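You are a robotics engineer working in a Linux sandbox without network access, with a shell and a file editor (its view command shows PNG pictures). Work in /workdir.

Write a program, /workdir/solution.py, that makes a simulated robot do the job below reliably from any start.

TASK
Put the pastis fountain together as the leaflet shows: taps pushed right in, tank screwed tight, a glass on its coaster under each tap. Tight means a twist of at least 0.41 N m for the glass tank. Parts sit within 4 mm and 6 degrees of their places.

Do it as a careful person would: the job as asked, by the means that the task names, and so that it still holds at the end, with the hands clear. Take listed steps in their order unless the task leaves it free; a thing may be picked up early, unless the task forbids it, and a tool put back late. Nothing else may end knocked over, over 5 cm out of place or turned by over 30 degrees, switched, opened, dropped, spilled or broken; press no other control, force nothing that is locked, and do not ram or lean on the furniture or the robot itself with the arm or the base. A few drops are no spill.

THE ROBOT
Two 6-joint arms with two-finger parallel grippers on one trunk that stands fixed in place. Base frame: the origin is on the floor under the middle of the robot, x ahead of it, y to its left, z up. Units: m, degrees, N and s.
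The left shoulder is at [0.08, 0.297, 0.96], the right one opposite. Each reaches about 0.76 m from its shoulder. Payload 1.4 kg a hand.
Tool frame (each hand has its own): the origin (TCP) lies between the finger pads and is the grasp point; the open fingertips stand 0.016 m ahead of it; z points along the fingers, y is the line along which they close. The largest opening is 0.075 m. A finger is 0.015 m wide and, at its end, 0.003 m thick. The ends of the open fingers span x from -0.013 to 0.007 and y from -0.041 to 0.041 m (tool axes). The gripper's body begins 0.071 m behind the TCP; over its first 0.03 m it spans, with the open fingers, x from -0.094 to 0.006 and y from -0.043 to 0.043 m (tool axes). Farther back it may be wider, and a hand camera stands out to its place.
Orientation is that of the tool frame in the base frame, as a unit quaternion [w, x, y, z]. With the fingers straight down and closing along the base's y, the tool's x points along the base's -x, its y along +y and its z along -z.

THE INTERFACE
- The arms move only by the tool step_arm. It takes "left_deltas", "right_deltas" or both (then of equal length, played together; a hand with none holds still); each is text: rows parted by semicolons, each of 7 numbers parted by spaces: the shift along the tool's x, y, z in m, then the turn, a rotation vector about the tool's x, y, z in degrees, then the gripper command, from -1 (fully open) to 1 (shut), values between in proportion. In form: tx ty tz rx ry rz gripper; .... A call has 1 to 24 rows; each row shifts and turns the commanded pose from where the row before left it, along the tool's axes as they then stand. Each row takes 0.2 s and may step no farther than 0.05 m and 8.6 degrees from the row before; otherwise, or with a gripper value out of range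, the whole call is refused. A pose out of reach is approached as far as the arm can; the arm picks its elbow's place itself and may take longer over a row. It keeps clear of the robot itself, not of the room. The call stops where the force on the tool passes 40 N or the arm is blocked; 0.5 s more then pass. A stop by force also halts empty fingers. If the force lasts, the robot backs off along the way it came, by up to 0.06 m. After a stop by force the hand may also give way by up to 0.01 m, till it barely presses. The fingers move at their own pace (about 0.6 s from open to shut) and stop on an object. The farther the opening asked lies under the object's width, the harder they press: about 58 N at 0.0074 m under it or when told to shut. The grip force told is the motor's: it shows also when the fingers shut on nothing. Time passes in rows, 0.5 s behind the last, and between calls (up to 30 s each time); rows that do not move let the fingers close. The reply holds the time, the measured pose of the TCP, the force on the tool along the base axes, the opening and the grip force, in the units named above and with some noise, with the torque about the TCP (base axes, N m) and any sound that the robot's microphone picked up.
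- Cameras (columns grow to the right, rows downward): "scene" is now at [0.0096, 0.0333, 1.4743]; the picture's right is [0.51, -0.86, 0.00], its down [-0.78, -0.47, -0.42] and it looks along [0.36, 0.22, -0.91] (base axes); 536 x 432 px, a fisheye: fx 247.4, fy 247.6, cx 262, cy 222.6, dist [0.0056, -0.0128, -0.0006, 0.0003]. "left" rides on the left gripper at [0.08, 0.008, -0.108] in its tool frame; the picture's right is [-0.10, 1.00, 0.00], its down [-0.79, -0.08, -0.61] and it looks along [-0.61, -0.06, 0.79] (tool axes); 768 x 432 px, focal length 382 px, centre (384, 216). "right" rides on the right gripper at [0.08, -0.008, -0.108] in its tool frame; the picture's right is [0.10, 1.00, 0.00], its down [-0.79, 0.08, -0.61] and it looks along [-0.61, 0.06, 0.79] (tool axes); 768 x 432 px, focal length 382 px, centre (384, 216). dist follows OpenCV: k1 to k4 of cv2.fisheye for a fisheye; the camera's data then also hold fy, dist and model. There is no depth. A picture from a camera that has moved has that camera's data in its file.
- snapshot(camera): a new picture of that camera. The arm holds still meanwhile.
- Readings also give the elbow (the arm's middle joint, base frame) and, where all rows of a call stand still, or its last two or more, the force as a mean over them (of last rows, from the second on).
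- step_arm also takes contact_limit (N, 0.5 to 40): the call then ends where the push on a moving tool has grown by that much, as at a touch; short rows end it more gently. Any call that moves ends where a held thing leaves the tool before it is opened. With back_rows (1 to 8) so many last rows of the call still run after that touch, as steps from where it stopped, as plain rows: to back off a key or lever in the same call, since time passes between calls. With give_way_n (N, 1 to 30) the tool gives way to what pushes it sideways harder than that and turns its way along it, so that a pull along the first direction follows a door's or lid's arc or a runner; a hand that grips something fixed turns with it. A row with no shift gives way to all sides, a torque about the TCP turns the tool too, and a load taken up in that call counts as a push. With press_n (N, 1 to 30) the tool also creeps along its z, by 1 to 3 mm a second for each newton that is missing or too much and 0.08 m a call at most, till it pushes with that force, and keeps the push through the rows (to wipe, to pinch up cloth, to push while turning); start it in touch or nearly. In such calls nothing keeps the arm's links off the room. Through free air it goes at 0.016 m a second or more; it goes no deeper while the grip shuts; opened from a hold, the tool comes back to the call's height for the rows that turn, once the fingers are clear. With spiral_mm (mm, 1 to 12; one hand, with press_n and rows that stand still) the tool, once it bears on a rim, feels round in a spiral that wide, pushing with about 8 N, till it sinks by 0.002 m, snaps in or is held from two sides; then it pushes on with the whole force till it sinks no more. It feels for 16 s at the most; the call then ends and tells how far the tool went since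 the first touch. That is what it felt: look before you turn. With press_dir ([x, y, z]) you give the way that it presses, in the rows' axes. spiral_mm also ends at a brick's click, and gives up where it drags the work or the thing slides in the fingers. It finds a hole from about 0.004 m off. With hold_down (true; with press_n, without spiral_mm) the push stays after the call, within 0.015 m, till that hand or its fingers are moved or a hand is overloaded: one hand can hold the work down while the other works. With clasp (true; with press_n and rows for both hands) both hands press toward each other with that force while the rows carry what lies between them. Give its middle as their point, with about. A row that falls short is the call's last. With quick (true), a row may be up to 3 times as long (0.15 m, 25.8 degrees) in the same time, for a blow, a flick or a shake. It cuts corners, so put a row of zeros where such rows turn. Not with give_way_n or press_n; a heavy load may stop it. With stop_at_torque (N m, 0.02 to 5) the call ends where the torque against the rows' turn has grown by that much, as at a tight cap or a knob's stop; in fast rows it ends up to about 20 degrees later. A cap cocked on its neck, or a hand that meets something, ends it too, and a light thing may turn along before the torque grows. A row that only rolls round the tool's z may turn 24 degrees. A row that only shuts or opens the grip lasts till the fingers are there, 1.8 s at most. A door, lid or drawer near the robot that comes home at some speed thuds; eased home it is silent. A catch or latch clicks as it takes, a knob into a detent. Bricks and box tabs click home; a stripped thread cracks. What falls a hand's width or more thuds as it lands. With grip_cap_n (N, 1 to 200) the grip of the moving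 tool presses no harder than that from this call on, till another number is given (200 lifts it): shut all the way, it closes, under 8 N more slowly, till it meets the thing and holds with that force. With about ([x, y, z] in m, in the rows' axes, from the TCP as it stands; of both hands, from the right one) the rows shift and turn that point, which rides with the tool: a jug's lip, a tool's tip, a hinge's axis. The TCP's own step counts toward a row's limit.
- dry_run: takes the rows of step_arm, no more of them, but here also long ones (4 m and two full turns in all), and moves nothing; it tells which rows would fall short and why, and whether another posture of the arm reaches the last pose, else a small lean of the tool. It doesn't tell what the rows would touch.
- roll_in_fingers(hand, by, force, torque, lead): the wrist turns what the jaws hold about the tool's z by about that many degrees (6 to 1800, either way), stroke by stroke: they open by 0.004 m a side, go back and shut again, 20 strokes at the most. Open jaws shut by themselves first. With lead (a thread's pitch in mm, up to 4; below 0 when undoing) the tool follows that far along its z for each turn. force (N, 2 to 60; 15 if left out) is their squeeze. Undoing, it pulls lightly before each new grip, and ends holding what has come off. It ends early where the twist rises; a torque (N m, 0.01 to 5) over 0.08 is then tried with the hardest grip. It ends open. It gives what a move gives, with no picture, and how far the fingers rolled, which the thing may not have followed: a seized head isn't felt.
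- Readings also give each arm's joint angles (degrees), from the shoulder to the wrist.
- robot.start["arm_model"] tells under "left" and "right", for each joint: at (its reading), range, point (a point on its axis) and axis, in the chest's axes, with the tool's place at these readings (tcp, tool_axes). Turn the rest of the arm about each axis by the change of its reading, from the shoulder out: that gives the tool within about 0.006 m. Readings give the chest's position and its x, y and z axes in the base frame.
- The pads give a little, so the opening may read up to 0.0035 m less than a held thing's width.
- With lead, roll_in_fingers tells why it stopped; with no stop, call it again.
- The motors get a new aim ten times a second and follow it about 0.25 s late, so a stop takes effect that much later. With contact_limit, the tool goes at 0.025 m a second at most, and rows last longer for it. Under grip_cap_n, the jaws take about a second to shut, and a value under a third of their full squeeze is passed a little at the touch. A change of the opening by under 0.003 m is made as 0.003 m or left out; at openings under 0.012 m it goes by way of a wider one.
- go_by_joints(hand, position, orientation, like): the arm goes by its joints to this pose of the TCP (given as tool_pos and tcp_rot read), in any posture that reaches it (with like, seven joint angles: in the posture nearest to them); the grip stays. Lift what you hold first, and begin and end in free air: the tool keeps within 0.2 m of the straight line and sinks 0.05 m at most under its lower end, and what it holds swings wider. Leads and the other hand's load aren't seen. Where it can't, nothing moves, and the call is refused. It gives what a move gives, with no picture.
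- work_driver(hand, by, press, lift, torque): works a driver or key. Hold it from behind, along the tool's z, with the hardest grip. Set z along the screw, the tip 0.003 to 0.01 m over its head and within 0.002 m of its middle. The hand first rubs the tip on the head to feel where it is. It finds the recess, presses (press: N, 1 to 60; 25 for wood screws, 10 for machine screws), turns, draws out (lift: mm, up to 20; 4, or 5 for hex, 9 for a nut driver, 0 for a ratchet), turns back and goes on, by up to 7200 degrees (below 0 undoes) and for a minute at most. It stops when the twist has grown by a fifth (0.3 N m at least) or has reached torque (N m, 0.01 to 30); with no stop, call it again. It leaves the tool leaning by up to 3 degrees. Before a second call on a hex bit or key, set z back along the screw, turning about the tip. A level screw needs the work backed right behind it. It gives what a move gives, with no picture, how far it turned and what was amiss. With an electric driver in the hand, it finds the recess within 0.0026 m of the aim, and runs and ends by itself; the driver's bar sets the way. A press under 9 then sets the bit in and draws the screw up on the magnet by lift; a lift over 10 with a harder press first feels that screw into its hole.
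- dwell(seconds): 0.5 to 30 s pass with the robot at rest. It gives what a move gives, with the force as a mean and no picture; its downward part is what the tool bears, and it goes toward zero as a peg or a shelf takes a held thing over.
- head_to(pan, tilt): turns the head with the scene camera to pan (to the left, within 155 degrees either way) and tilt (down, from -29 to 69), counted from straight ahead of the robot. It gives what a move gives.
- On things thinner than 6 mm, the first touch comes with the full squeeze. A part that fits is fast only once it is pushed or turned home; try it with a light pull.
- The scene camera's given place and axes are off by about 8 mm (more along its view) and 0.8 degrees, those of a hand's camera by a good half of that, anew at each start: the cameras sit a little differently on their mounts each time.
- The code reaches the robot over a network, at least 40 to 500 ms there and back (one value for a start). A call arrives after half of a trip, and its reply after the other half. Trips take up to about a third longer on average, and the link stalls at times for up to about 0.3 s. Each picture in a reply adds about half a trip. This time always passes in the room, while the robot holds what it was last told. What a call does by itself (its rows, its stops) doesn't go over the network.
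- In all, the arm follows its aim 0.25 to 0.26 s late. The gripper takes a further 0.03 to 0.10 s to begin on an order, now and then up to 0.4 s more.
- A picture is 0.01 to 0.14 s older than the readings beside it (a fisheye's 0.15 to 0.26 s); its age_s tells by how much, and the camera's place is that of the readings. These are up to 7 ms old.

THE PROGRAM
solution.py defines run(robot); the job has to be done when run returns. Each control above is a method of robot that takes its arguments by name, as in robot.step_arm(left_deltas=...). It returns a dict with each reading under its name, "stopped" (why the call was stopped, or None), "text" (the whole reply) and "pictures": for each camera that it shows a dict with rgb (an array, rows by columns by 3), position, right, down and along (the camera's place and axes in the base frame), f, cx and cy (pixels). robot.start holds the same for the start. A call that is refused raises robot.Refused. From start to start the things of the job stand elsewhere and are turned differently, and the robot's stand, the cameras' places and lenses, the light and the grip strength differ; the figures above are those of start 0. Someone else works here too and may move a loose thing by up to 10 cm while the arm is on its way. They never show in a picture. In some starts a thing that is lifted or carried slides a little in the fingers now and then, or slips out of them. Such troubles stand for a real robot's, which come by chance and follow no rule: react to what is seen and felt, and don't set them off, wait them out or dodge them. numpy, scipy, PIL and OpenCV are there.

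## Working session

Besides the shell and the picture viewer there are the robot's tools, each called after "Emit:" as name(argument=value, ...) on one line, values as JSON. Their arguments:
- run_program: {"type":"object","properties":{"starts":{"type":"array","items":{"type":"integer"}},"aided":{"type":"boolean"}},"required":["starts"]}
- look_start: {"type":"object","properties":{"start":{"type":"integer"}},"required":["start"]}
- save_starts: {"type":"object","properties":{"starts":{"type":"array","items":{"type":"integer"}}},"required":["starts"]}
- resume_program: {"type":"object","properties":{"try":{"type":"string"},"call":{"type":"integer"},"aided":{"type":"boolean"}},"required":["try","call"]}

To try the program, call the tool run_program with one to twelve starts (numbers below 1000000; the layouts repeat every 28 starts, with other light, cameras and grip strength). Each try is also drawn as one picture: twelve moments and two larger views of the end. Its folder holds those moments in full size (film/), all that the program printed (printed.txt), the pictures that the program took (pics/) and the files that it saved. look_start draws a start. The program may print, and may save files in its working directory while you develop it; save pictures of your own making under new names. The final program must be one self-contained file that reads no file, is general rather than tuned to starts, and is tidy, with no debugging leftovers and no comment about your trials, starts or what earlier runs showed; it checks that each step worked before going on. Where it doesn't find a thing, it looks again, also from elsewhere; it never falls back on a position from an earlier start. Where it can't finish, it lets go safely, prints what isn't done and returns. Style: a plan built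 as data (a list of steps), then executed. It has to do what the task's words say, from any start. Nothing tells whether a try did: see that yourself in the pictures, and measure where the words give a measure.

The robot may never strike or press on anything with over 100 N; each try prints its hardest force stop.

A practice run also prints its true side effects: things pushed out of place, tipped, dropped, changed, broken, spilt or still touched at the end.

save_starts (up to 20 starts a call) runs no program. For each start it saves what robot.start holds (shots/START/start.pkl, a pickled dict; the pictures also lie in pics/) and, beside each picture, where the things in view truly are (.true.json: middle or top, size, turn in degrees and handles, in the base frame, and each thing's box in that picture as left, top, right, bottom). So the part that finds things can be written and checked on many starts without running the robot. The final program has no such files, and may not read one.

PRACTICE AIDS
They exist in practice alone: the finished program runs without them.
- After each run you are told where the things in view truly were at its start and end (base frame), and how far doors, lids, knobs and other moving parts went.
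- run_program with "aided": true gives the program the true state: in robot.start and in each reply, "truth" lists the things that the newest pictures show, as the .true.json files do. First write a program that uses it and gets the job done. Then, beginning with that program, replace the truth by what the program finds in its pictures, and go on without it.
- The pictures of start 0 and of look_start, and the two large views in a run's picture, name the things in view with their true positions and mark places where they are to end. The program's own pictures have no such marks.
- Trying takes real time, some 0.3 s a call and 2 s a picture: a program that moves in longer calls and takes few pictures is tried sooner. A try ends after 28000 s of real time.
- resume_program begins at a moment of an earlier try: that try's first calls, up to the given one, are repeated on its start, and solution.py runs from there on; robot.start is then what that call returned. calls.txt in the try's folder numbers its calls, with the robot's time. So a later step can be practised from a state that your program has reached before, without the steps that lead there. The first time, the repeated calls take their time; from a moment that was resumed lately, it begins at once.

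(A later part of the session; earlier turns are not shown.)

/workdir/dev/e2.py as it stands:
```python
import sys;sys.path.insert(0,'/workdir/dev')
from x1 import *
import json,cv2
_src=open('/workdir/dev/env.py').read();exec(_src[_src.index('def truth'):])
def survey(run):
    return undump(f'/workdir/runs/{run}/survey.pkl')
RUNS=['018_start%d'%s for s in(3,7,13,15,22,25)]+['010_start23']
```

```bash
cd /workdir && cat src/p9_job.py
```

```text
# ---------------------------------------------------------------- looking and handling

TIGHT = 0.72  # N m to screw the tank to, well over the 0.41 asked for
PITCH = 0.0025


class Workman:
    """The skills that the steps are made of."""

    def __init__(self, robot):
        self.rig = Rig(robot)
        self.room = Room(self.rig.arms)

    # moving about

    def other(self, arm):
        return self.rig.arms[OTHER[arm.hand]]

    def move(self, arm, tool):
        ends = np.array([arm.joints, arm.chain.solve(tool)])
        self.rig.follow(arm, self.room.way(arm, ends, arm.width, arm.load and (arm.load.kind, arm.load.hold)))

    def park(self, arm):
        parked = mirrored(arm.hand, *PARKED)
        if arm.load:
            parked = pose(parked[:3, 3], spin([0, 0, yaw_of(parked) - yaw_of(arm.tool)]) @ arm.tool[:3, :3])
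        if distance(arm.tool, parked) > 0.03:
            self.move(arm, parked)

    # looking

    def survey(self, kinds, change):
        """Looks over the table with both hands from changed outlooks, calibrates the arms and finds the parts."""
        views = []
        for arm in self.rig.arms.values():
            self.rig.line(self.other(arm), mirrored(OTHER[arm.hand], *PARKED), 0.03)
            for outlook in SURVEY:
                self.rig.line(arm, mirrored(arm.hand, *np.add(outlook, change)), 0.03)
                views.append(self.rig.picture(arm))
        self.rig.line(arm, mirrored(arm.hand, *PARKED), 0.03)
        calibrate(views, {hand: fit_mount([view for view in views if view.arm.hand == hand]) for hand in HANDS})
        self.room.board, things = find_parts(kinds, views)
        self.room.things = things + [Thing(kind, self.room.board @ place) for kind, place in FITTINGS]

    def screens(self, thing):
        return [solid for other in self.room.things if other is not thing and other.kind.mass
                and np.linalg.norm(other.middle - thing.middle) < 0.2 for solid in other.solids]

    def refit(self, thing, view, doubt=0.003, slant=0.7):
        """Corrects the place of a thing that stands still from a picture."""
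        guess, pivot = thing.place, pose(thing.middle)
        if tilt_of(inverse(self.room.board) @ guess) < 4:
            guess = pivot @ pose(rotation=spin(np.degrees(np.cross(guess[:3, 2], self.room.board[:3, 2])))) @ inverse(pivot) @ guess
        else:
            slant = 3
        fit = refine(thing.shape, guess, [view], [doubt, doubt, doubt * 0.6, slant, slant, 2], 16, pivot, self.screens(thing))
        if fit.support < 0.6 * thing.clarity:
            raise Missing(thing)
        thing.place = fit.place

    def refit_load(self, arm, view, widen=1):
        """Corrects the pose of the thing in a hand from a picture."""
        thing = arm.load
        spread = [0.002, 0.0005, 0.002, 1.5, 4, 2] if view.arm is arm else [0.002, 0.002, 0.002, 2, 3, 2]
        fit = refine(thing.shape, thing.place, [view], np.multiply(spread, widen), 14 * widen, arm.tool @ thing.grip.pad,
                     self.screens(thing))
        if fit.support < 0.75 * thing.clarity and widen == 1:
            return self.refit_load(arm, view, 3)
        if fit.support < 0.45 * thing.clarity:
            raise Trouble(f"the {thing.kind.name} does not show in the hand")
        thing.place, thing.hold = fit.place, inverse(arm.tool) @ fit.place

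    def watch(self, arm, thing, beside=()):
        """Brings a hand's camera to where it shows a thing from the side, clear of some postures of the other arm."""
        tools = np.array([shift(*thing.middle) @ turn_z(SIDE[arm.hand] * -heading) @ shift(-back, 0, 0.035) @ pointing(0, lean)
                          for heading in range(0, 136, 15) for back in (0.11, 0.14) for lean in (25, 35, 45)])
        costs = strain(arm, tools, 0, self.room, beside=beside)
        view = copy.copy(arm.view)
        for index in np.flatnonzero(np.isfinite(costs)):
            view.camera, view.width = tools[index] @ arm.mount, FULL_OPENING
            points = carry(thing.place, outline(thing.shape, carry(inverse(thing.place), view.eye))[0])
            costs[index] += 6 * (1 - view.sees(points, self.screens(thing)).mean()) + 2 * abs(unit(view.eye - thing.middle)[0])
        if not np.isfinite(costs.min()):
            raise Trouble(f"the {thing.kind.name} cannot be seen from the side")
        self.rig.fingers(arm, FULL_OPENING)
        self.move(arm, tools[np.argmin(costs)])

    def overlook(self, point, heading):
        """A picture of a point from well above it, by a free hand that points roughly along a heading; None if none can."""
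        choices = np.array(list(itertools.product(range(-60, 61, 20), (-10, 5, 20, 35), (0.2, 0.26, 0.32))))
        tools = np.array([pose(point) @ pointing(heading + turn, lean) @ shift(0.44 * back + 0.03, 0, -back)
                          for turn, lean, back in choices])
        own = abs(choices[:, 0]) / 20 + 20 * choices[:, 2] + np.where(tools[:, 2, 3] < BOARD_HEIGHT + 0.175, np.inf, 0)
        arms = [arm for arm in self.rig.arms.values() if arm.load is None]
        costs = np.array([own + strain(arm, tools, 0, self.room) for arm in arms])
        if not np.isfinite(costs).any():
            return None
        arm, tool = arms[costs.min(1).argmin()], tools[costs.min(0).argmin()]
        self.park(self.other(arm))
        self.move(arm, tool)
        return self.rig.picture(arm)

    def find(self, thing):
        """Looks for a thing that was missed: where it was, near there, then all over the board."""
        board, kind = self.room.board, thing.kind
        others = [own for own in self.room.things if own is not thing and own.hold is None]
        last = carry(inverse(board), thing.middle) * [1, 1, 0]
        spots = grid((-0.25, 0.22), (-0.55, 0.55), 0.005)
        spots = spots[gap([solid for own in others for solid in own.solids], carry(board, np.insert(spots, 2, 0.005, axis=1))) > 0]
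        around = [last + [x, y, 0] for x, y in ((-0.07, 0.07), (0.07, 0.07), (0.07, -0.07), (-0.07, -0.07))]
        everywhere = np.insert(grid((-0.08, 0.09), (-0.42, 0.43), 0.14), 2, 0, axis=1)
        views = []
        for points, reach in (([last] * 3, 0.13), (around, 0.2), (everywhere, 1.0)):
            taken = [self.overlook(carry(board, point), heading) for point, heading in zip(points, itertools.cycle((-55, 0, 55)))]
            views += filter(None, taken)
            fit = refine(thing.shape, thing.place, nearest_views(views, thing.middle), [0.003] * 3 + [2] * 3, 10,
                         pose(thing.middle), self.screens(thing))
            if fit.support > 0.7 * thing.clarity:
                thing.place, thing.clarity = fit.place, 0.8 * thing.clarity
                return
            near = spots[np.linalg.norm(spots - last[:2], axis=1) < reach]
            for found in pick_out([kind], loose_fits(kind, board, near, views), others):
                thing.place, thing.on_stand = found.place, False
                return
        raise Trouble(f"the {kind.name} cannot be found")

    # handling

    def grasp(self, hold):
        arm, thing, grip = hold.arm, hold.thing, hold.grip
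        self.park(self.other(arm))
        self.rig.fingers(arm, grip.opening)
        for turn in range(3):
            short = thing.place @ hold.tool @ shift(z=-STAND_OFF)
            if turn == 0 or distance(arm.tool, short) > 0.006:
                self.move(arm, short)
                self.refit(thing, self.rig.picture(arm))
        goal = thing.place @ hold.tool
        self.rig.line(arm, goal, 0.015)
        self.rig.settle(arm, goal, goal[:3, 1], tolerance=0.0011)
        if distance(arm.tool, goal) < 0.004:
            self.rig.fingers(arm, 0, grip.force)
        if not -0.005 < arm.width - grip.width < 0.003:
            self.release(arm, grip)
            raise Missing(thing)
        off = inverse(arm.tool) @ goal
        arm.load, thing.grip, thing.on_stand = thing, grip, False
        thing.hold = shift(off[0, 3], 0, off[2, 3]) @ inverse(hold.tool)

    def take(self, hold, way_out):
        self.grasp(hold)
        self.rig.line(hold.arm, displaced(hold.arm.tool, way_out), 0.012)
        self.refit_load(hold.arm, self.rig.picture(hold.arm))

    def release(self, arm, grip):
        if arm.load:
            arm.unload()
        self.rig.fingers(arm, grip.opening)
        self.rig.line(arm, arm.tool @ shift(z=-STAND_OFF), 0.015)

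    def lower(self, arm, goal, way_out, force):
        """Moves the tool to a pose against a way out, or until its load is stopped; presses there and eases off."""
        for _ in range(8):
            left = (arm.tool - goal)[:3, 3] @ way_out
            self.rig.line(arm, displaced(goal, way_out * max(left - 0.013, -0.0012)), 0.005, push=0)
            if not 0.0005 < (arm.tool - goal)[:3, 3] @ way_out < left - 0.001:
                break
        self.rig.press(arm, -force * way_out, arm.load.place[:3, 3])
        self.rig.press(arm)

    def turn_for(self, arm, step, seat):
        return best_turn(self.room, arm, (arm.load.kind, arm.load.hold), arm.load.grip.opening, step, seat)

    def set_down(self, arm, place):
        """Stands the thing in a hand on the board."""
        thing = arm.load
        thing.hold = thing.hold @ inverse(self.turn_for(arm, ON_BOARD, place))
        self.move(arm, shift(z=LIFT) @ place @ inverse(thing.hold))
        self.refit_load(arm, self.rig.picture(arm))
        self.lower(arm, place @ inverse(thing.hold), UP, 1.0)
        self.release(arm, thing.grip)
        self.refit(thing, self.rig.picture(arm), 0.005)

    def set_aside(self, arm):
        """Stands the thing in a hand on a free spot of the board nearby."""
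        thing = arm.load
        places, gaps = free_places(self.room, thing, grid((-0.12, 0.13), (-0.4, 0.41), 0.02), [yaw_of(thing.place)])
        places = displaced(places, -thing.kind.points[:, 2].min() * UP)
        tools = places[:, None] @ thing.kind.turns @ inverse(thing.hold)
        costs = strain(arm, tools, LIFT * UP, self.room, thing.grip.opening).min(1) + 0.1 / np.maximum(gaps, 1e-6)
        costs += 5 * np.linalg.norm(places[:, :3, 3] - thing.middle, axis=1) + np.where(gaps < 0.01, np.inf, 0)
        if not np.isfinite(costs.min()):
            raise Trouble(f"there is no free spot for the {thing.kind.name}")
        self.set_down(arm, places[np.argmin(costs)])

    def tighten(self, arm, step, seat):
        """Turns the part in a hand clockwise on its seat, stroke by stroke, until it resists with the torque wanted."""
        first, grip = arm.tool, arm.load.grip
        axis = pose(carry(first, grip.pad[:3, 3]), seat[:3, :3])
        thread = max((inverse(seat) @ arm.load.place)[2, 3], 0)
        thing, turned, angle, twist = arm.unload(), 0, 0, 0

        def posture(angle):
            sunk = min(turned * PITCH / 360, thread)
            return arm.chain.solve(axis @ shift(z=-sunk) @ turn_z(-angle) @ inverse(axis) @ first)

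        while twist < TIGHT:
            if turned > 360 * (step.thread / PITCH + 2.5):
                raise Trouble(f"the thread of the {thing.kind.name} does not take")
            if angle > step.sweep - 6:
                self.rig.press(arm)
                self.rig.fingers(arm, grip.width + 0.012)
                self.rig.follow(arm, [posture(angle * (1 - share)) for share in eased(14)])
                self.rig.fingers(arm, 0, grip.force)
                angle = 0
            snug = twist > 0.25
            if snug:
                self.rig.fingers(arm, 0)
            way = [posture(angle + more) for more in ((3,) if snug else (4, 8, 12))]
            before = arm.joints
            self.rig.follow(arm, way, arm.lead_for(way[-1], -step.force * UP, -twist * snug * UP, axis[:3, 3]))
            twist = -arm.twist(way[-1] - before, axis)
            gained = -spin_of(arm.tool @ inverse(first))[2] - angle
            angle, turned = angle + gained, turned + gained
        self.rig.press(arm)
        thing.place = seat


# ---------------------------------------------------------------- the job

class Step:
    """A step of the leaflet: a part goes on a seat, which is given in the frame of an earlier step's part.

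    The part enters against the direction out, over a depth, and is pressed home with a force in N.
    A screwed part ends lower by the length of its thread, and its hand has to be free to sweep some degrees.
    """

    def __init__(self, name, action, kind, base=None, seat=np.eye(4), depth=0.0, force=2.0, out=UP, thread=0.0, sweep=0):
        self.name, self.action, self.kind, self.base, self.seat = name, action, kind, base, seat
        self.depth, self.force, self.out, self.thread, self.sweep = depth, force, np.array(out, float), thread, sweep
        self.hover = depth + thread + 0.02
        self.on_foot = base.on_foot @ seat if base else seat


ON_BOARD = Step("anything on the board", None, None)


class Job(Workman):
    """Carries out the steps of a plan."""

    def __init__(self, robot, plan):
        super().__init__(robot)
        self.plan, self.done = plan, []
        self.parts = {}  # the thing that was chosen for each step

    def seat(self, step):
        return self.parts[step.base].place @ step.seat

    def way_out(self, step):
        return self.seat(step)[:3, :3] @ step.out

    def offset(self, step):
        """How far a step's part is out of its seat, aside of it and turned from it."""
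        error = inverse(self.seat(step)) @ self.parts[step].place
        out = error[:3, 3] @ step.out
        turned = min(angle_between(error, turn) for turn in step.kind.turns) if step.kind.period else tilt_of(error)
        return out, np.linalg.norm(error[:3, 3] - out * step.out), turned

    def at_seat(self, step):
        out, aside, _ = self.offset(step)
        return -0.006 < out < step.hover and aside < 0.012

    def check(self, step, view):
        """Raises unless a picture shows a step's part in its seat."""
        thing = self.parts[step]
        self.refit(self.parts[step.base], view, 0.002)
        self.refit(thing, view, 0.002, 2)
        out, aside, turned = self.offset(step)
        if out > 0.002 or aside > 0.003 or turned > 4.5:
            raise Trouble(f"the {step.kind.name} is not in its seat")
        if thing.kind.period:
            thing.place = min(thing.place @ thing.kind.turns, key=lambda own: angle_between(own, self.seat(step)))

    def choose(self, step):
        """The hold on the part for a step."""
        if step not in self.parts:
            steps = [own for own in self.plan if own.kind is step.kind and own not in self.parts]
            things = [thing for thing in self.room.all_of(step.kind) if thing not in self.parts.values()]
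            self.parts[step] = best_part(self.room, things, steps, self.parts[self.plan[0]].place)
        return best_hold(self.room, self.parts[step], step, self.seat(step))[0]

    def fetch(self, step):
        """Gets a step's part into a hand, and returns that arm."""
        for arm in self.rig.arms.values():
            if arm.load and arm.load is self.parts.get(step):
                self.park(self.other(arm))
                return arm
        self.free_hands()
        hold = self.choose(step)
        self.take(hold, self.way_out(step) * step.hover if self.at_seat(step) else LIFT * UP)
        return hold.arm

    def free_hands(self):
        for arm in self.rig.arms.values():
            if arm.load:
                self.set_aside(arm)

    def insert(self, arm, step, turn, watcher):
        """Puts the thing in a hand on its seat, as a watching hand's camera guides it, and keeps hold of it."""
        thing, base = arm.load, self.parts[step.base]

        def tool_at(out):
            return self.seat(step) @ shift(*step.out * (step.thread + out)) @ turn @ inverse(thing.hold)

        def look():
            view = self.rig.picture(watcher)
            self.refit_load(arm, view)
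            self.refit(base, view)

        self.move(arm, tool_at(step.depth + 0.02))
        look()
        self.rig.line(arm, tool_at(step.depth + 0.0055), 0.01)
        for slack in (0.0015, 0.002, 0.0025, 0.0025, 0.003):
            for _ in range(3):
                self.rig.settle(arm, tool_at(step.depth + 0.005), self.way_out(step), thing.hold[:3, 3])
                look()
                if self.offset(step)[1] < 0.0012:
                    break
            self.lower(arm, tool_at(0), self.way_out(step), step.force)
            look()
            out, aside, _ = self.offset(step)
            if out - step.thread < 0.002 and aside < slack:
                return
            self.rig.line(arm, tool_at(step.depth + 0.006), 0.008)
        raise Trouble(f"the {thing.kind.name} does not go into its seat")

    # the actions of the plan

    def stand(self, step):
        """Stands the foot where the hands can do the later steps."""
        self.free_hands()
        foot = self.parts[step] = self.room.all_of(FOOT)[0]
        place = foot_place(self.room, self.plan)
        if place is not None:
            hold = best_hold(self.room, foot, step, place)[0]
            self.take(hold, LIFT * UP)
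            self.set_down(hold.arm, place)

    def fit(self, step):
        """Takes a part and puts it on its seat."""
        arm = self.fetch(step)
        self.insert(arm, step, self.turn_for(arm, step, self.seat(step)), arm)
        self.release(arm, arm.load.grip)
        self.check(step, self.rig.picture(arm))

    def screw(self, step):
        """Takes the tank, sets it on the thread and turns it tight while the other hand's camera watches."""
        arm = self.fetch(step)
        watcher, thing = self.other(arm), arm.load
        turn = self.turn_for(arm, step, self.seat(step))
        sweep = [self.seat(step) @ turn @ turn_z(-share * step.sweep) @ inverse(thing.hold) for share in (0, 0.5, 1)]
        self.watch(watcher, self.parts[step.base], arm.chain.solve(np.array(sweep)))
        self.insert(arm, step, turn, watcher)
        self.tighten(arm, step, self.seat(step))
        self.release(arm, thing.grip)
        self.check(step, self.rig.picture(watcher))

    # running the plan

    def perform(self, step):
        step.action(self, step)
        self.done.append(step)

    def recover(self, trouble):
        """Gets the hands clear and the things' places right again after a step went wrong."""
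        for arm in self.rig.arms.values():
            if arm.load is None:
                self.rig.fingers(arm, max(arm.opening, min(arm.width + 0.012, FULL_OPENING)))
            self.park(arm)
        if isinstance(trouble, Missing):
            self.find(trouble.thing)

    def run(self):
        self.survey([step.kind for step in self.plan], np.zeros(5))
        for step in self.plan:
            for _ in range(4):
                if step not in self.done:
                    try:
                        self.perform(step)
                    except Trouble as trouble:
                        self.recover(trouble)
            if step not in self.done:
                raise Trouble("gave up")
        for arm in self.rig.arms.values():
            self.park(arm)


def leaflet():
    """The steps of the leaflet, in its order."""
    foot = Step("foot", Job.stand, FOOT)
    coasters = [Step(f"{name} coaster", Job.fit, COASTER, foot, shift(x, 0, 0.018), depth=0.001)
                for name, x in (("first", 0.072), ("second", -0.072))]
    glasses = [Step(f"{name} glass", Job.fit, GLASS, coaster, shift(z=0.004), depth=0.01)
               for name, coaster in zip(("first", "second"), coasters)]
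    block = Step("tap block", Job.fit, BLOCK, foot, shift(z=0.122), depth=0.017, force=3)
    taps = [Step(f"{name} tap", Job.fit, TAP, block, turn_z(yaw) @ shift(0.028, 0, 0.012), depth=0.017, force=8, out=(1, 0, 0))
            for name, yaw in (("first", 0), ("second", 180))]
    seal = Step("seal", Job.fit, SEAL, block, shift(z=0.027), depth=0.013)
    tank = Step("tank", Job.screw, TANK, block, shift(z=0.0314), depth=0.003, thread=0.0075, sweep=75)
    sieve = Step("sieve", Job.fit, SIEVE, tank, shift(z=0.071), depth=0.029)
    lid = Step("lid", Job.fit, LID, sieve, shift(z=0.0365), depth=0.0065)
    return [foot, *coasters, *glasses, block, *taps, seal, tank, sieve, lid]


def run(robot):
    Job(robot, leaflet()).run()
```

```bash
cd /workdir && cat dev/live.py dev/fake.py dev/harness.py dev/pv.py dev/plot.py dev/fits.py; ls runs shots | head -80
```

```text
"""Runs src on the robot with logging, overlays and checkpoints."""
from x1 import *
import cv2,contextlib
_src=open('/workdir/dev/env.py').read();exec(_src[_src.index('def truth'):])
S=types.SimpleNamespace(r=None,log=None,job=None,t0=time.time(),true={},busy=False)
def log(*a): print(S.r.n if S.r else '',*a,file=S.log,flush=True)
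def fmt(x,n=1): return '['+' '.join('%.*f'%(n,v) for v in x)+']'
def wrapm(cls,name):
    def deco(f):
        old=getattr(cls,name);setattr(cls,name,lambda s,*a,**k:f(old,s,*a,**k))
    return deco
_refine=sol.refine
def refine_(solids,guess,views,spread,reach=8,pivot=None,screens=(),*a,**k):
    f=_refine(solids,guess,views,spread,reach,pivot,screens,*a,**k);S.fit=f
    if S.busy:
        p=(guess if pivot is None else pivot)[:3,3];D=f.place@inverse(guess)
        log('  ',S.busy,'%.2f n%d'%(f.support,f.points),fmt((carry(D,p)-p)*1000),fmt(spin_of(D)),'sd',fmt(np.sqrt(np.diag(f.covariance))*[1e3,1e3,1e3,1,1,1]))
        try: os.makedirs('fit',exist_ok=True);cv2.imwrite('fit/%03d_%s.jpg'%(S.r.n,S.busy.replace(' ','_')),draw(views[-1],solids,f.place,size=330,screens=screens))
        except Exception as e: log('draw',e)
    return f
sol.refine=refine_
@wrapm(Job,'refit')
def _(old,s,t,*a,**k):
    S.busy='refit '+t.kind.name
    try: return old(s,t,*a,**k)
    finally: S.busy=False
@wrapm(Job,'refit_load')
def _(old,s,arm,*a,**k):
    S.busy='held '+arm.load.kind.name
    try: return old(s,arm,*a,**k)
    finally: S.busy=False
@wrapm(Job,'offset')
def _(old,s,step):
    o=old(s,step);log('   offset out %.1f aside %.1f turn %.1f'%(o[0]*1000,o[1]*1000,o[2]),true_offset(s,step));return o
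def true_of(t):
    T=[x for x in S.r.truth or [] if NAMES.get(x['name']) is t.kind]
    if T:
        x=min(T,key=lambda x:np.linalg.norm(x['centre']-t.middle))
        if np.linalg.norm(x['centre']-t.middle)<.03: return x
def true_offset(s,step):
    a,b=true_of(s.parts[step]),true_of(s.parts[step.base])
    if not(a and b): return ''
    P=s.parts[step.base].place;P=turn_z(b['yaw']+180*round((yaw_of(P)-b['yaw'])/180))
    want=carry(P@step.seat,step.kind.middle)-carry(P,step.base.kind.middle)
    return 'true '+fmt((np.array(a['centre'])-b['centre']-want)*1000)+' tilt %s/%s'%(a['tilt'],b['tilt'])
@wrapm(Rig,'call')
def _(old,s,name,**k):
    r=old(s,name,**k)
    if r.get('stopped') or r.get('sound'): log('  !!',r.get('stopped'),r.get('sound'))
    if name=='snapshot':
        for x in r.get('truth') or []:
            if x['name'] in NAMES:
                L=S.true.setdefault(x['name'],[]);c=np.array(x['centre'])
                if not any(np.linalg.norm(c-o)<.008 for o in L):
                    L.append(c)
                    if S.job.room.board is not None and not any(t.kind is NAMES[x['name']] and np.linalg.norm(t.middle-c)<.012 for t in S.job.room.things) and x['name']!='yellow parts board': log('  ?? truth',x['name'],x['centre'],x['yaw'],x['tilt'])
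    return r
@wrapm(Rig,'fingers')
def _(old,s,arm,opening,*a):
    old(s,arm,opening,*a)
    if opening==0 and not getattr(S,'quiet',0): log('   shut w %.1f %.0fN'%(arm.width*1000,s.reply[arm.hand+'_finger_force']))
@wrapm(Rig,'settle')
def _(old,s,arm,goal,tolerance=.0006,point=(0,0,0),**k):
    n=S.r.n;old(s,arm,goal,tolerance,point,**k);log('   settle %d'%(S.r.n-n),fmt((carry(arm.tool,point)-carry(goal,point))*1000),fmt(spin_of(arm.tool@inverse(goal))))
@wrapm(Arm,'twist')
def _(old,s,*a):
    t=old(s,*a);S.tw.append(-t);return t
@wrapm(Job,'tighten')
def _(old,s,*a):
    S.tw=[];S.quiet=1
    try: return old(s,*a)
    finally: S.quiet=0;log('   twist',len(S.tw),' '.join('%.0f'%(100*t) for t in S.tw))
@wrapm(Job,'take')
def _(old,s,h):
    log('  take',h.thing.kind.name,h.arm.hand,'grip',GRIPS[h.thing.kind].index(h.grip),'lean %.0f'%(180-tilt_of(h.tool)),fmt(h.thing.middle,3),'tilt %.0f'%tilt_of(h.thing.place));return old(s,h)
@wrapm(Job,'survey')
def _(old,s):
    if s.room.board is not None: return
    old(s);log('surveyed',' | '.join('%s %s'%(t.kind.name,'%.0f'%(1000*min(np.linalg.norm(c-t.middle) for n,L in S.true.items() if NAMES[n] is t.kind for c in L)) if S.true else fmt(t.middle,3)) for t in s.room.things if t.kind.mass));ck(s,'survey')
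_cal=sol.calibrate
def calibrate_(views,*a):
    try: return _cal(views,*a)
    finally:
        if os.environ.get('KEEP',S.keep): dump((views,S.true,None),'survey.pkl')
sol.calibrate=calibrate_;S.keep=False
def ck(s,name):
    with contextlib.redirect_stdout(S.log): checkpoint(S.r,(s.rig,s.room,{k.name:v for k,v in s.parts.items()},S.done,S.true),name)
@wrapm(Job,'perform')
def _(old,s,step):
    if step.name in S.done: return
    log('STEP',step.name,'clock %.0f real %.0f'%(S.r.last['clock'],time.time()-S.t0));old(s,step);S.done.append(step.name);ck(s,step.name)
    if step.name==S.until: raise SystemExit
def go(robot,until=None,keep=False,hook=None):
    S.r=r=Logged(robot);S.log=open('log.txt','w');S.done=[];S.until=until;S.keep=keep
    S.job=job=Job(r,leaflet());st=restore(r)
    if st:
        job.rig,job.room,parts,S.done,S.true=st;job.parts={k:parts[k.name] for k in job.plan if k.name in parts}
    try:
        if hook: hook(job)
        else: job.run()
    except SystemExit: pass
    except Exception: traceback.print_exc(file=S.log);print(traceback.format_exc()[-300:])
    finally: print('done:',S.done[-1:],'calls',r.n,'real %.0f'%(time.time()-S.t0));r.save();S.log.flush()
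"""Kinematic dry run of the planner on the 28 layouts."""
from plan28 import *
class FakeRig(Rig):
    def __init__(s,start): s.arms={h:Arm(h,start) for h in HANDS};s.rows=0
    def send(s,arm,aims,**o): s.rows+=len(aims)
    def put(s,arm,q):
        arm.joints=np.array(q);arm.aim=arm.told.tool(arm.joints)
        if arm.load: arm.load.place=arm.tool@arm.load.hold
    def follow(s,arm,postures,push=None):
        if leeway(np.array(postures)).min()<0: s.notes.append('LIMIT')
        s.rows+=len(postures);s.put(arm,postures[-1])
        if arm.load and len(postures)>6 and push is None: s.top=max(s.top,(arm.chain.tool(np.array(postures))@arm.load.hold)[:,2,3].max())
    def settle(s,arm,goal,*a,**k): s.put(arm,arm.chain.solve(goal))
    def press(s,*a,**k): pass
    def fingers(s,arm,opening,force=200): arm.opening=opening;arm.width=opening or s.want
    def picture(s,arm): return arm.view
class Fake(Job):
    def __init__(s,n,jitter=0):
        st=pickle.load(open(f'/workdir/shots/{n%28}/start.pkl','rb'));s.rig=FakeRig(st);s.plan=leaflet();s.room=Room(s.rig.arms);s.parts={};s.done=[];s.out=[];s.rig.notes=[];s.rig.top=0
        for h,a in s.rig.arms.items(): s.rig.put(a,a.chain.solve(mirrored(h,*PARKED)));a.view=View(a,st['pictures'][h])
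        L,B=layout(n%28);s.room.board=B;s.room.things=[Thing(k,p,bool(k.stand)) for k,p in L]+[Thing(k,B@p) for k,p in FITTINGS]
        for k,p in ((BLOCK,shift(-.1,.27)),(SIEVE,shift(0,-.39)),(LID,shift(-.12,-.39)),(TANK,shift(.0,.4)),(SEAL,shift(-.115,.36,.01))):
            if not any(t.kind is k for t in s.room.things): s.room.things.append(Thing(k,B@p,bool(k.stand)))
        if sum(t.kind is GLASS for t in s.room.things)<2: s.room.things.append(Thing(GLASS,B@shift(0.0,.21)))
        for t in s.room.things:
            if t.kind.mass and not t.on_stand: t.place[2,3]=.742
        s.first=[(t.kind,t.place) for t in s.room.things]
    def survey(s,*a): pass
    def recover(s,t): raise t
    def refit(s,*a,**k): pass
    def refit_load(s,*a,**k): pass
    def check(s,*a,**k): pass
    def take(s,hold,w):
        s.rig.want=hold.grip.width;s.out.append('%s%s%d'%(hold.thing.kind.name[:2],hold.arm.hand[0].upper(),hold.grip.leans[np.argmin([abs(t[2,2]-hold.tool[2,2])+abs(t[2,0]-hold.tool[2,0]) for t in hold.grip.tools])])+('' if hold.grip is GRIPS[hold.thing.kind][0] else "/%d"%GRIPS[hold.thing.kind].index(hold.grip)));super().take(hold,w)
    def tighten(s,arm,step,grip): t=arm.unload();t.place=s.seat(step)
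    def perform(s,step):
        s.step=step;step.action(s,step);s.done.append(step)
        if step.kind is FOOT: p=s.parts[step].place;s.out.append('(%.2f %.2f %d top%.0f oh%.0f %.0fs)'%(p[0,3],p[1,3],yaw_of(p),(s.rig.top-.742)*1000*(s.rig.top>0),1000*overhang(s.room,p[None])[0],time.time()-t0))
if __name__=='__main__':
    for n in eval(sys.argv[1]):
        j=Fake(n);t0=time.time()
        try: j.run();r=''
        except Trouble as e: r='FAIL %s: %s'%(j.step.name,e)
        print(n,'%.0fs'%(time.time()-t0),j.rig.rows,' '.join(j.out),set(j.rig.notes) or '',r,flush=True)
"""Development harness: loads src as module 'sol', logs calls, saves and restores checkpoints."""
import sys,glob,pickle,os,time,types,traceback,io
import numpy as np
sol=types.ModuleType('sol');sys.modules['sol']=sol
SRC=os.environ.get('SRC','/workdir/src')
for _f in sorted(glob.glob(SRC+'/p*.py')): exec(compile(open(_f).read(),_f,'exec'),sol.__dict__)
np.set_printoptions(precision=2,suppress=True,linewidth=170)
def key(r): return '%.2f_'%r.get('clock',-1)+'_'.join('%.1f'%x for h in('left','right') for x in r.get(h+'_joint angles',[]))
class Logged:
    def __init__(s,robot):
        s._r=robot;s.start=robot.start;s.Refused=robot.Refused;s.log=[('start',{},robot.start)];s.base=0;s.truth=robot.start.get('truth');s.last=robot.start
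    def __getattr__(s,n):
        if n.startswith('__'): raise AttributeError(n)
        def f(**k):
            r=getattr(s._r,n)(**k);s.log.append((n,k,{**r,'pictures':{c:{**p,'rgb':None if not s.keep else p['rgb']} for c,p in r['pictures'].items()}}));s.truth=r.get('truth') or s.truth;s.last=r;return r
        return f
    keep=False
    @property
    def n(s): return s.base+len(s.log)-1
    def save(s): pickle.dump(s.log,open('log.pkl','wb'))
def dump(obj,f,r=None):
    class P(pickle.Pickler):
        def persistent_id(s,o):
            if isinstance(o,sol.Kind) and o.mass: return o.name.upper()
            if isinstance(o,Logged): return 'robot'
    P(open(f,'wb')).dump(obj)
def undump(f,r=None):
    class U(pickle.Unpickler):
        def persistent_load(s,i): return r if i=='robot' else getattr(sol,i,None) or next(old)[0]
    old=iter(sol.FITTINGS)
    return U(open(f,'rb')).load()
def checkpoint(r,state,name=''):
    if 'left_joint angles' not in r.last: r.dwell(seconds=.5)
    dump((r.n,state),'/workdir/dev/ck/'+key(r.last)+'.pkl');print('CHECKPOINT',name,'call',r.n)
def restore(r):
    f='/workdir/dev/ck/'+key(r.start)+'.pkl'
    if r.start.get('clock') and os.path.exists(f):
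        r.base,state=undump(f,r);return state
from fake import *
I=[]
for n in eval(sys.argv[1]):
    j=Fake(n);im=paint(j.first,j.room.board,S=460);cv2.putText(im,'%d x%.2f'%(n,j.room.board[0,3]),(2,12),0,.45,(0,0,0));I.append(im)
tile(I,1340)
import cv2,numpy as np
def panel(series,xr,yr,title='',size=(380,300),line=False):
    W,H=size;im=np.full((H,W,3),255,np.uint8);f=lambda x,y:(int((x-xr[0])/(xr[1]-xr[0])*W),int(H-(y-yr[0])/(yr[1]-yr[0])*H))
    cv2.line(im,f(xr[0],0),f(xr[1],0),(170,)*3);cv2.line(im,f(0,yr[0]),f(0,yr[1]),(170,)*3)
    for (x,y),c in zip(series,[(0,0,220),(200,0,0),(0,150,0),(0,140,200),(150,0,150),(0,0,0)]*3):
        P=[f(a,b) for a,b in zip(x,y) if np.isfinite(a+b)]
        for p in P: cv2.circle(im,p,2,c,-1)
        if line: cv2.polylines(im,[np.array(P)],False,c)
    cv2.putText(im,f'{title} x{xr[0]:.3g}..{xr[1]:.3g} y{yr[0]:.3g}..{yr[1]:.3g}',(3,12),0,.4,(0,0,0));cv2.rectangle(im,(0,0),(W-1,H-1),(0,0,0));return im
def sheet(ims,cols,out='/workdir/dev/a.png'):
    ims=list(ims)
    while len(ims)%cols: ims.append(np.zeros_like(ims[0]))
    cv2.imwrite(out,np.vstack([np.hstack(ims[i:i+cols]) for i in range(0,len(ims),cols)]))
import sys,glob,cv2,numpy as np
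run=sys.argv[1];I=[]
for n in sys.argv[2:]:
    for f in sorted(glob.glob(f'/workdir/runs/{run}/fit/{int(n):03d}_*.jpg')):
        im=cv2.imread(f);im=cv2.copyMakeBorder(im,14,0,0,4,0);cv2.putText(im,f.split('/')[-1][:-4],(2,11),0,.42,(0,255,255));I.append(im)
rows=[[]]
for i in I:
    if rows[-1] and sum(j.shape[1] for j in rows[-1])+i.shape[1]>1360: rows.append([])
    rows[-1].append(i)
O=[np.hstack([cv2.copyMakeBorder(i,0,max(j.shape[0] for j in r)-i.shape[0],0,0,0) for i in r]) for r in rows];W=max(o.shape[1] for o in O)
cv2.imwrite('/workdir/dev/a.png',np.vstack([cv2.copyMakeBorder(o,0,0,0,W-o.shape[1],0) for o in O]))
runs:
002_start1
004_start0
005_start23
006_start1
006_start7
007_start0
007_start14
007_start23
008_start0
008_start14
008_start23
009_start23
010_start23
011_start23
012_start23
013_start23
014_start23
015_start23
016_start23
017_start23
018_start13
018_start15
018_start22
018_start25
018_start3
018_start7
019_start1
019_start4
020_start4
021_start4
022_start4
022_start7
023_start4

shots:
0
1
10
11
12
13
14
15
16
17
18
19
2
20
21
22
23
24
25
26
27
3
4
5
6
7
8
9
```

```bash
cd /workdir && cat dev/plan28.py dev/x1.py dev/env.py; cd dev; (OMP_NUM_THREADS=1 timeout 560 python3 fake.py "[0,9,11,13,8,12,22]" > /tmp/f1.txt 2>&1 &) ; OMP_NUM_THREADS=1 timeout 560 python3 fake.py "[14,19,15,20]"; sleep 20; cat /tmp/f1.txt
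```

```text
from e2 import *
def paint(things,board,extra=(),S=430):
    im=np.full((int(.42*S),int(.95*S),3),255,np.uint8);P=lambda p:np.c_[(board[1,3]+.475-p[:,1])*S,(board[0,3]+.19-p[:,0])*S].astype(np.int32)
    cv2.polylines(im,[cv2.convexHull(P(carry(board,BOARD.corners)))],1,(0,150,200))
    col={FOOT:(90,90,90),COASTER:(200,60,0),GLASS:(200,200,0),BLOCK:(0,0,0),TAP:(0,0,220),SEAL:(0,0,120),TANK:(0,160,0),SIEVE:(160,0,160),LID:(0,120,255)}
    for k,pl in things: cv2.fillConvexPoly(im,cv2.convexHull(P(carry(pl,k.points))),col.get(k,(180,180,180)))
    for k,pl in extra: cv2.polylines(im,[cv2.convexHull(P(carry(pl,k.points)))],1,(0,0,255))
    for y in(.3,0,-.3): cv2.circle(im,tuple(P(np.array([[.4,y]]))[0].tolist()),2,(0,0,0),-1)
    return im
def layout(s):
    T=[t for t in truth(s) if t['name'] in NAMES];L=[(NAMES[t['name']],from_truth(t)) for t in T];B=[p for k,p in L if k is BOARD]
    tp=np.mean([p[:3,3] for k,p in L if k is TAP],0);se=[p[:3,3] for k,p in L if k is SEAL]
    if B and se and '-v' in sys.argv: print(s,np.round(np.array([carry(inverse(B[0]),p[:3,3]) for k,p in L if k in(TAP,SEAL)]).ravel()*1000),len(L))
    return [(k,p) for k,p in L if k is not BOARD],B[0] if B else shift(tp[0]+.075,tp[1]+.27,.742)
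if __name__=='__main__':
    I=[]
    for s in range(28):
        L,B=layout(s);im=paint(L,B);cv2.putText(im,'%d x%.2f'%(s,B[0,3]),(2,12),0,.45,(0,0,0));I.append(im)
    tile(I,1640)
from harness import *
globals().update({k:v for k,v in sol.__dict__.items() if not k.startswith('__')})
NAMES={'fountain foot':FOOT,'blue coaster':COASTER,'pastis glass':GLASS,'tap block':BLOCK,'little tap':TAP,'rubber seal':SEAL,'ice sieve':SIEVE,'fountain lid':LID,'glass tank':TANK,'yellow parts board':BOARD}
WANTED=[FOOT,COASTER,COASTER,GLASS,GLASS,BLOCK,TAP,TAP,SEAL,TANK,SIEVE,LID]
def from_truth(t):
    k=NAMES[t['name']]
    if k is BOARD: return shift(*t['centre'][:2],.742)@turn_z(t['yaw']+90)
    return shift(*t['centre'])@turn_z(t['yaw'])@shift(*-k.middle)
def setup(r):
    st=restore(r)
    if st: return st
    rig=Rig(r);views=[];T={}
    rig.line(rig.arms['right'],mirrored('right',*PARKED),.03)
    for h,a in rig.arms.items():
        for s in SURVEY:
            rig.line(a,mirrored(h,*s),.03);views.append(rig.picture(a));views[-1].index=r.n
            for t in [t for t in r.truth or [] if t['name'] in NAMES]: T[(t['name'],tuple(t['centre']))]=t
        rig.line(a,mirrored(h,*PARKED),.03)
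    places=calibrate(views,{h:fit_mount([v for v in views if v.arm.hand==h]) for h in HANDS})
    dump((views,list(T.values()),places),'survey.pkl')
    room=Room(rig.arms)
    for t in T.values():
        k=NAMES[t['name']];th=Thing(k,from_truth(t),bool(k.stand));U=sorted([v for v in views if v.sees(np.array([t['centre']]))[0]],key=lambda v:np.linalg.norm(v.eye-t['centre']))[:8]
        f=refine(th.shape,th.place,U if k is not BOARD else views[::2],[.004]*3+[1+t['tilt']/2]*2+[1],14 if t['tilt'] else 10,wobble=.5);print(k.name,len(U),'%.2f'%f.support,(f.place-th.place)[:3,3]*1000,'tilt %.1f'%tilt_of(f.place));th.place=f.place
        if k is BOARD: room.board=th
        else: room.things.append(th)
    checkpoint(r,(rig,room),'survey');return rig,room
def helpers(rig,room):
    def go(a,M,skip=()):
        s=rig.follow(a,room.way(a,a.chain.solve(M),skip))
        if s: print('STOP',s)
    def err(a,M): return np.r_[(a.tool-M)[:3,3]*1000,spin_of(a.tool@inverse(M))]
    def show(a,tag,M=None): print(rig.robot.n,tag,'p',a.tool[:3,3]*1000 if M is None else err(a,M),'lag',a.lag,'F',a.force,'T',a.torque,'w %.1f %.0fN'%(a.width*1000,a.squeeze),rig.reply.get('stopped') or '',rig.reply.get('sound') or '')
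    def get(k,i=0): return sorted([t for t in room.things if t.kind is k],key=lambda t:t.place[0,3])[i]
    def tru(k):
        for t in rig.robot.truth or []:
            if NAMES.get(t['name']) is k: print('   truth',k.name,t['centre'],t['yaw'],t['tilt'])
    return go,err,show,get,tru
def wrapped(f):
    def run(robot):
        r=Logged(robot)
        try: f(r)
        except Exception: traceback.print_exc(file=sys.stdout)
        finally: r.save()
    return run
def skills(rig,room):
    go,err,show,get,tru=helpers(rig,room);r=rig.robot;IM=[]
    def pic(a):
        v=rig.picture(a);v.index=r.n;return v
    def refit(t,v,spread=(.003,.003,.0015,1,1,2),screens=(),reach=12):
        f=refine(t.shape,t.place,[v],spread,reach,screens=screens);print('  refit',t.kind.name,'%.2f'%f.support,f.points,(f.place-t.place)[:3,3]*1000,spin_of(f.place@inverse(t.place)),'sd',np.sqrt(np.diag(f.covariance))*[1e3,1e3,1e3,1,1,1]);t.place=f.place
    def rehold(a,v,g):
        t=a.load;f=refine(t.kind.solids,v.tool@t.hold,[v],[.0015,.0004,.0015,1.5,4,2],10,pivot=v.tool@g.pad);h=inverse(v.tool)@f.place
        print('  rehold',t.kind.name,'%.2f'%f.support,f.points,(h-t.hold)[:3,3]*1000,spin_of(h@inverse(t.hold)),'sd',np.sqrt(np.diag(f.covariance))*[1e3,1e3,1e3,1,1,1]);t.hold=h;t.place=f.place
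    def take(a,t,g,H,lift=.03):
        rig.fingers(a,g.opening);go(a,t.place@H@shift(z=-.04));refit(t,pic(a));G=t.place@H
        rig.line(a,G);rig.settle(a,G,.0008);show(a,'at grip',G);rig.fingers(a,0,g.force);show(a,'shut',G)
        t.hold=inverse(a.tool)@t.place;a.load=t
        if t.on_stand: t.on_stand=False
        rig.line(a,shift(z=lift)@G,.012);show(a,'lifted',shift(z=lift)@G);rehold(a,pic(a),g)
    def drop(a,g,back=.03):
        t=a.load;t.place=a.tool@t.hold;t.hold=None;a.load=None;rig.send({a:[a.joints+a.sag]});rig.fingers(a,g.opening);rig.line(a,a.tool@shift(z=-back))
    def push(a,F,point=None,rows=3):
        q=a.joints.copy();lag=a.lag;want=a.sag+a.bearing(q)+a.lead_for(q,F,point=point);rig.send({a:[q+lag+(want-lag)*(i+1)/rows for i in range(rows)]})
    def park(a): go(a,mirrored(a.hand,*PARKED))
    return pic,refit,rehold,take,drop,push,park
import sys,glob,pickle,os,time;sys.path.insert(0,'/workdir/dev')
for _f in sorted(glob.glob('/workdir/src/p*.py')): exec(compile(open(_f).read(),_f,'exec'))
if 'View' not in globals(): exec(open('/workdir/dev/tmpview.py').read())
np.set_printoptions(precision=2,suppress=True,linewidth=170)
from plot import panel,sheet
def load(run):
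    L=pickle.load(open(f'/workdir/runs/{run}/log.pkl','rb'));arms={h:Arm(h,L[0][2]) for h in HANDS};V=[];tr=None
    for i,(n,k,r) in enumerate(L):
        if 'left_joint angles' in r:
            for a in arms.values(): a.read(r)
        for h,p in r['pictures'].items():
            if h in HANDS and i:
                v=View(arms[h],p);v.index=i;v.truth=r.get('truth');v.other=(arms[OTHER[h]].joints.copy(),arms[OTHER[h]].width);v.given=given_camera(p);V.append(v)
    return L,arms,V
def recam(V):
    for v in V: v.camera=v.arm.chain.tool(v.joints)@v.arm.mount
def grid(im,x0,y0,w,h,s,step=20):
    o=cv2.resize(im[y0:y0+h,x0:x0+w],None,fx=s,fy=s,interpolation=cv2.INTER_CUBIC)
    for x in range(-(-x0//step)*step,x0+w,step):
        X=int((x-x0+.5)*s);cv2.line(o,(X,0),(X,6),(0,255,255));cv2.putText(o,str(x),(X-10,18),0,.35,(0,255,255))
        for y in range(-(-y0//step)*step,y0+h,step): cv2.circle(o,(X,int((y-y0+.5)*s)),1,(0,255,255),-1)
    for y in range(-(-y0//step)*step,y0+h,step): cv2.putText(o,str(y),(0,int((y-y0+.5)*s)+4),0,.35,(0,255,255))
    return o
def loadcal(run,cal=None):
    L,arms,V=load(run)
    for h,c in pickle.load(open(f'/workdir/runs/{cal or run}/cal.pkl','rb')).items(): arms[h].chain.offsets,arms[h].chain.base,arms[h].mount=c[:3]
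    recam(V);return L,arms,V

import json
def truth(s):
    T={}
    for f in glob.glob(f'/workdir/shots/{s%28}/pics/*.true.json'):
        for t in json.load(open(f))['things']: T[(t['name'],tuple(t['centre']))]=t
    return list(T.values())
def savecal(run,arms,V):
    pickle.dump({h:(a.chain.offsets,a.chain.base,a.mount) for h,a in arms.items()},open(f'/workdir/runs/{run}/cal.pkl','wb'))
    pickle.dump({v.index:v.camera for v in V},open(f'/workdir/runs/{run}/cams.pkl','wb'))
def usecams(run,V):
    C=pickle.load(open(f'/workdir/runs/{run}/cams.pkl','rb'))
    for v in V: v.camera=C.get(v.index,v.camera)
def tile(ims,W=1500,out='a'):
    rows=[[]]
    for i in ims:
        if rows[-1] and sum(j.shape[1] for j in rows[-1])+i.shape[1]>W: rows.append([])
        rows[-1].append(i)
    o_=[]
    for r in rows:
        h=max(i.shape[0] for i in r);o=np.hstack([cv2.copyMakeBorder(i,0,h-i.shape[0],0,0,0) for i in r]);o_.append(cv2.copyMakeBorder(o,0,0,0,max(0,W-o.shape[1]),0)[:,:W])
    cv2.imwrite(f'/workdir/dev/{out}.png',np.vstack(o_))
def draw(v,solids,place,s=4,pad=14,screens=(),bare=False,plain=False,size=None,col=(0,255,0),more=()):
    P,D=outline(solids,carry(inverse(place),v.eye));P=carry(place,P)
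    P=P[v.frames(v.project(P)) if bare else v.sees(P,screens)]
    if len(P)<3: return np.zeros((20,20,3),np.uint8)
    p=v.project(P);lo=np.maximum(p.min(0)-pad,0).astype(int);hi=np.minimum(p.max(0)+pad,[768,432]).astype(int)
    if size: s=size/(hi-lo).max()
    im=cv2.resize(v.rgb[lo[1]:hi[1],lo[0]:hi[0],::-1],None,fx=s,fy=s,interpolation=cv2.INTER_CUBIC);im=(255*(im/255.)**.8).astype(np.uint8)
    if not plain:
        for q in (p-lo+.5)*s-.5: cv2.circle(im,tuple((q*16).astype(int).tolist()),16 if s>2.5 else 8,col,-1,cv2.LINE_AA,4)
        for so,pl in more:
            P=carry(pl,outline(so,carry(inverse(pl),v.eye))[0]);P=P[v.sees(P,moved(solids,place))]
            for q in (v.project(P)-lo+.5)*s-.5: cv2.circle(im,tuple((q*16).astype(int).tolist()),8,(255,0,255),-1,cv2.LINE_AA,4)
    im=im[::-1,::-1].copy();cv2.putText(im,str(getattr(v,'index','')),(3,12),0,.4,(0,255,255));return im
14 29s 491 foR45 (0.51 0.08 39 top-0 oh3 22s) coL20 coR38 glL30 glR30 blL20 taR28/3  FAIL second tap: no hand can bring the tap to its place
19 17s 453 foL30 (0.50 0.12 9 top-0 oh19 11s) coL20 coR30 glL30 glR30 blL20 taR36/3  FAIL second tap: no hand can bring the tap to its place
15 15s 0   FAIL foot: there is no place for the foot where the hands can do every step
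20 18s 420 foL30 (0.51 0.11 0 top32 oh12 12s) coL20 coL30 glL30 glR30 blL38 taR44/3  FAIL second tap: no hand can bring the tap to its place
0 26s 412 foL20 (0.51 0.10 10 top30 oh4 19s) coL20 coL30 glL30 glR30 blL20 taR36/3  FAIL second tap: no hand can bring the tap to its place
9 22s 846 foL38/1 (0.54 0.09 40 top61 oh0 11s) coL20 coR38 glL30 glR30 blL30 taL52/2 taR36/3 seL30 taL38 siR52 liL38  
11 28s 403 foL30 (0.49 0.06 0 top30 oh27 21s) coL20 coL30 glL30 glR38 blL30 taR28/3  FAIL second tap: no hand can bring the tap to its place
13 9s 0   FAIL foot: there is no place for the foot where the hands can do every step
```

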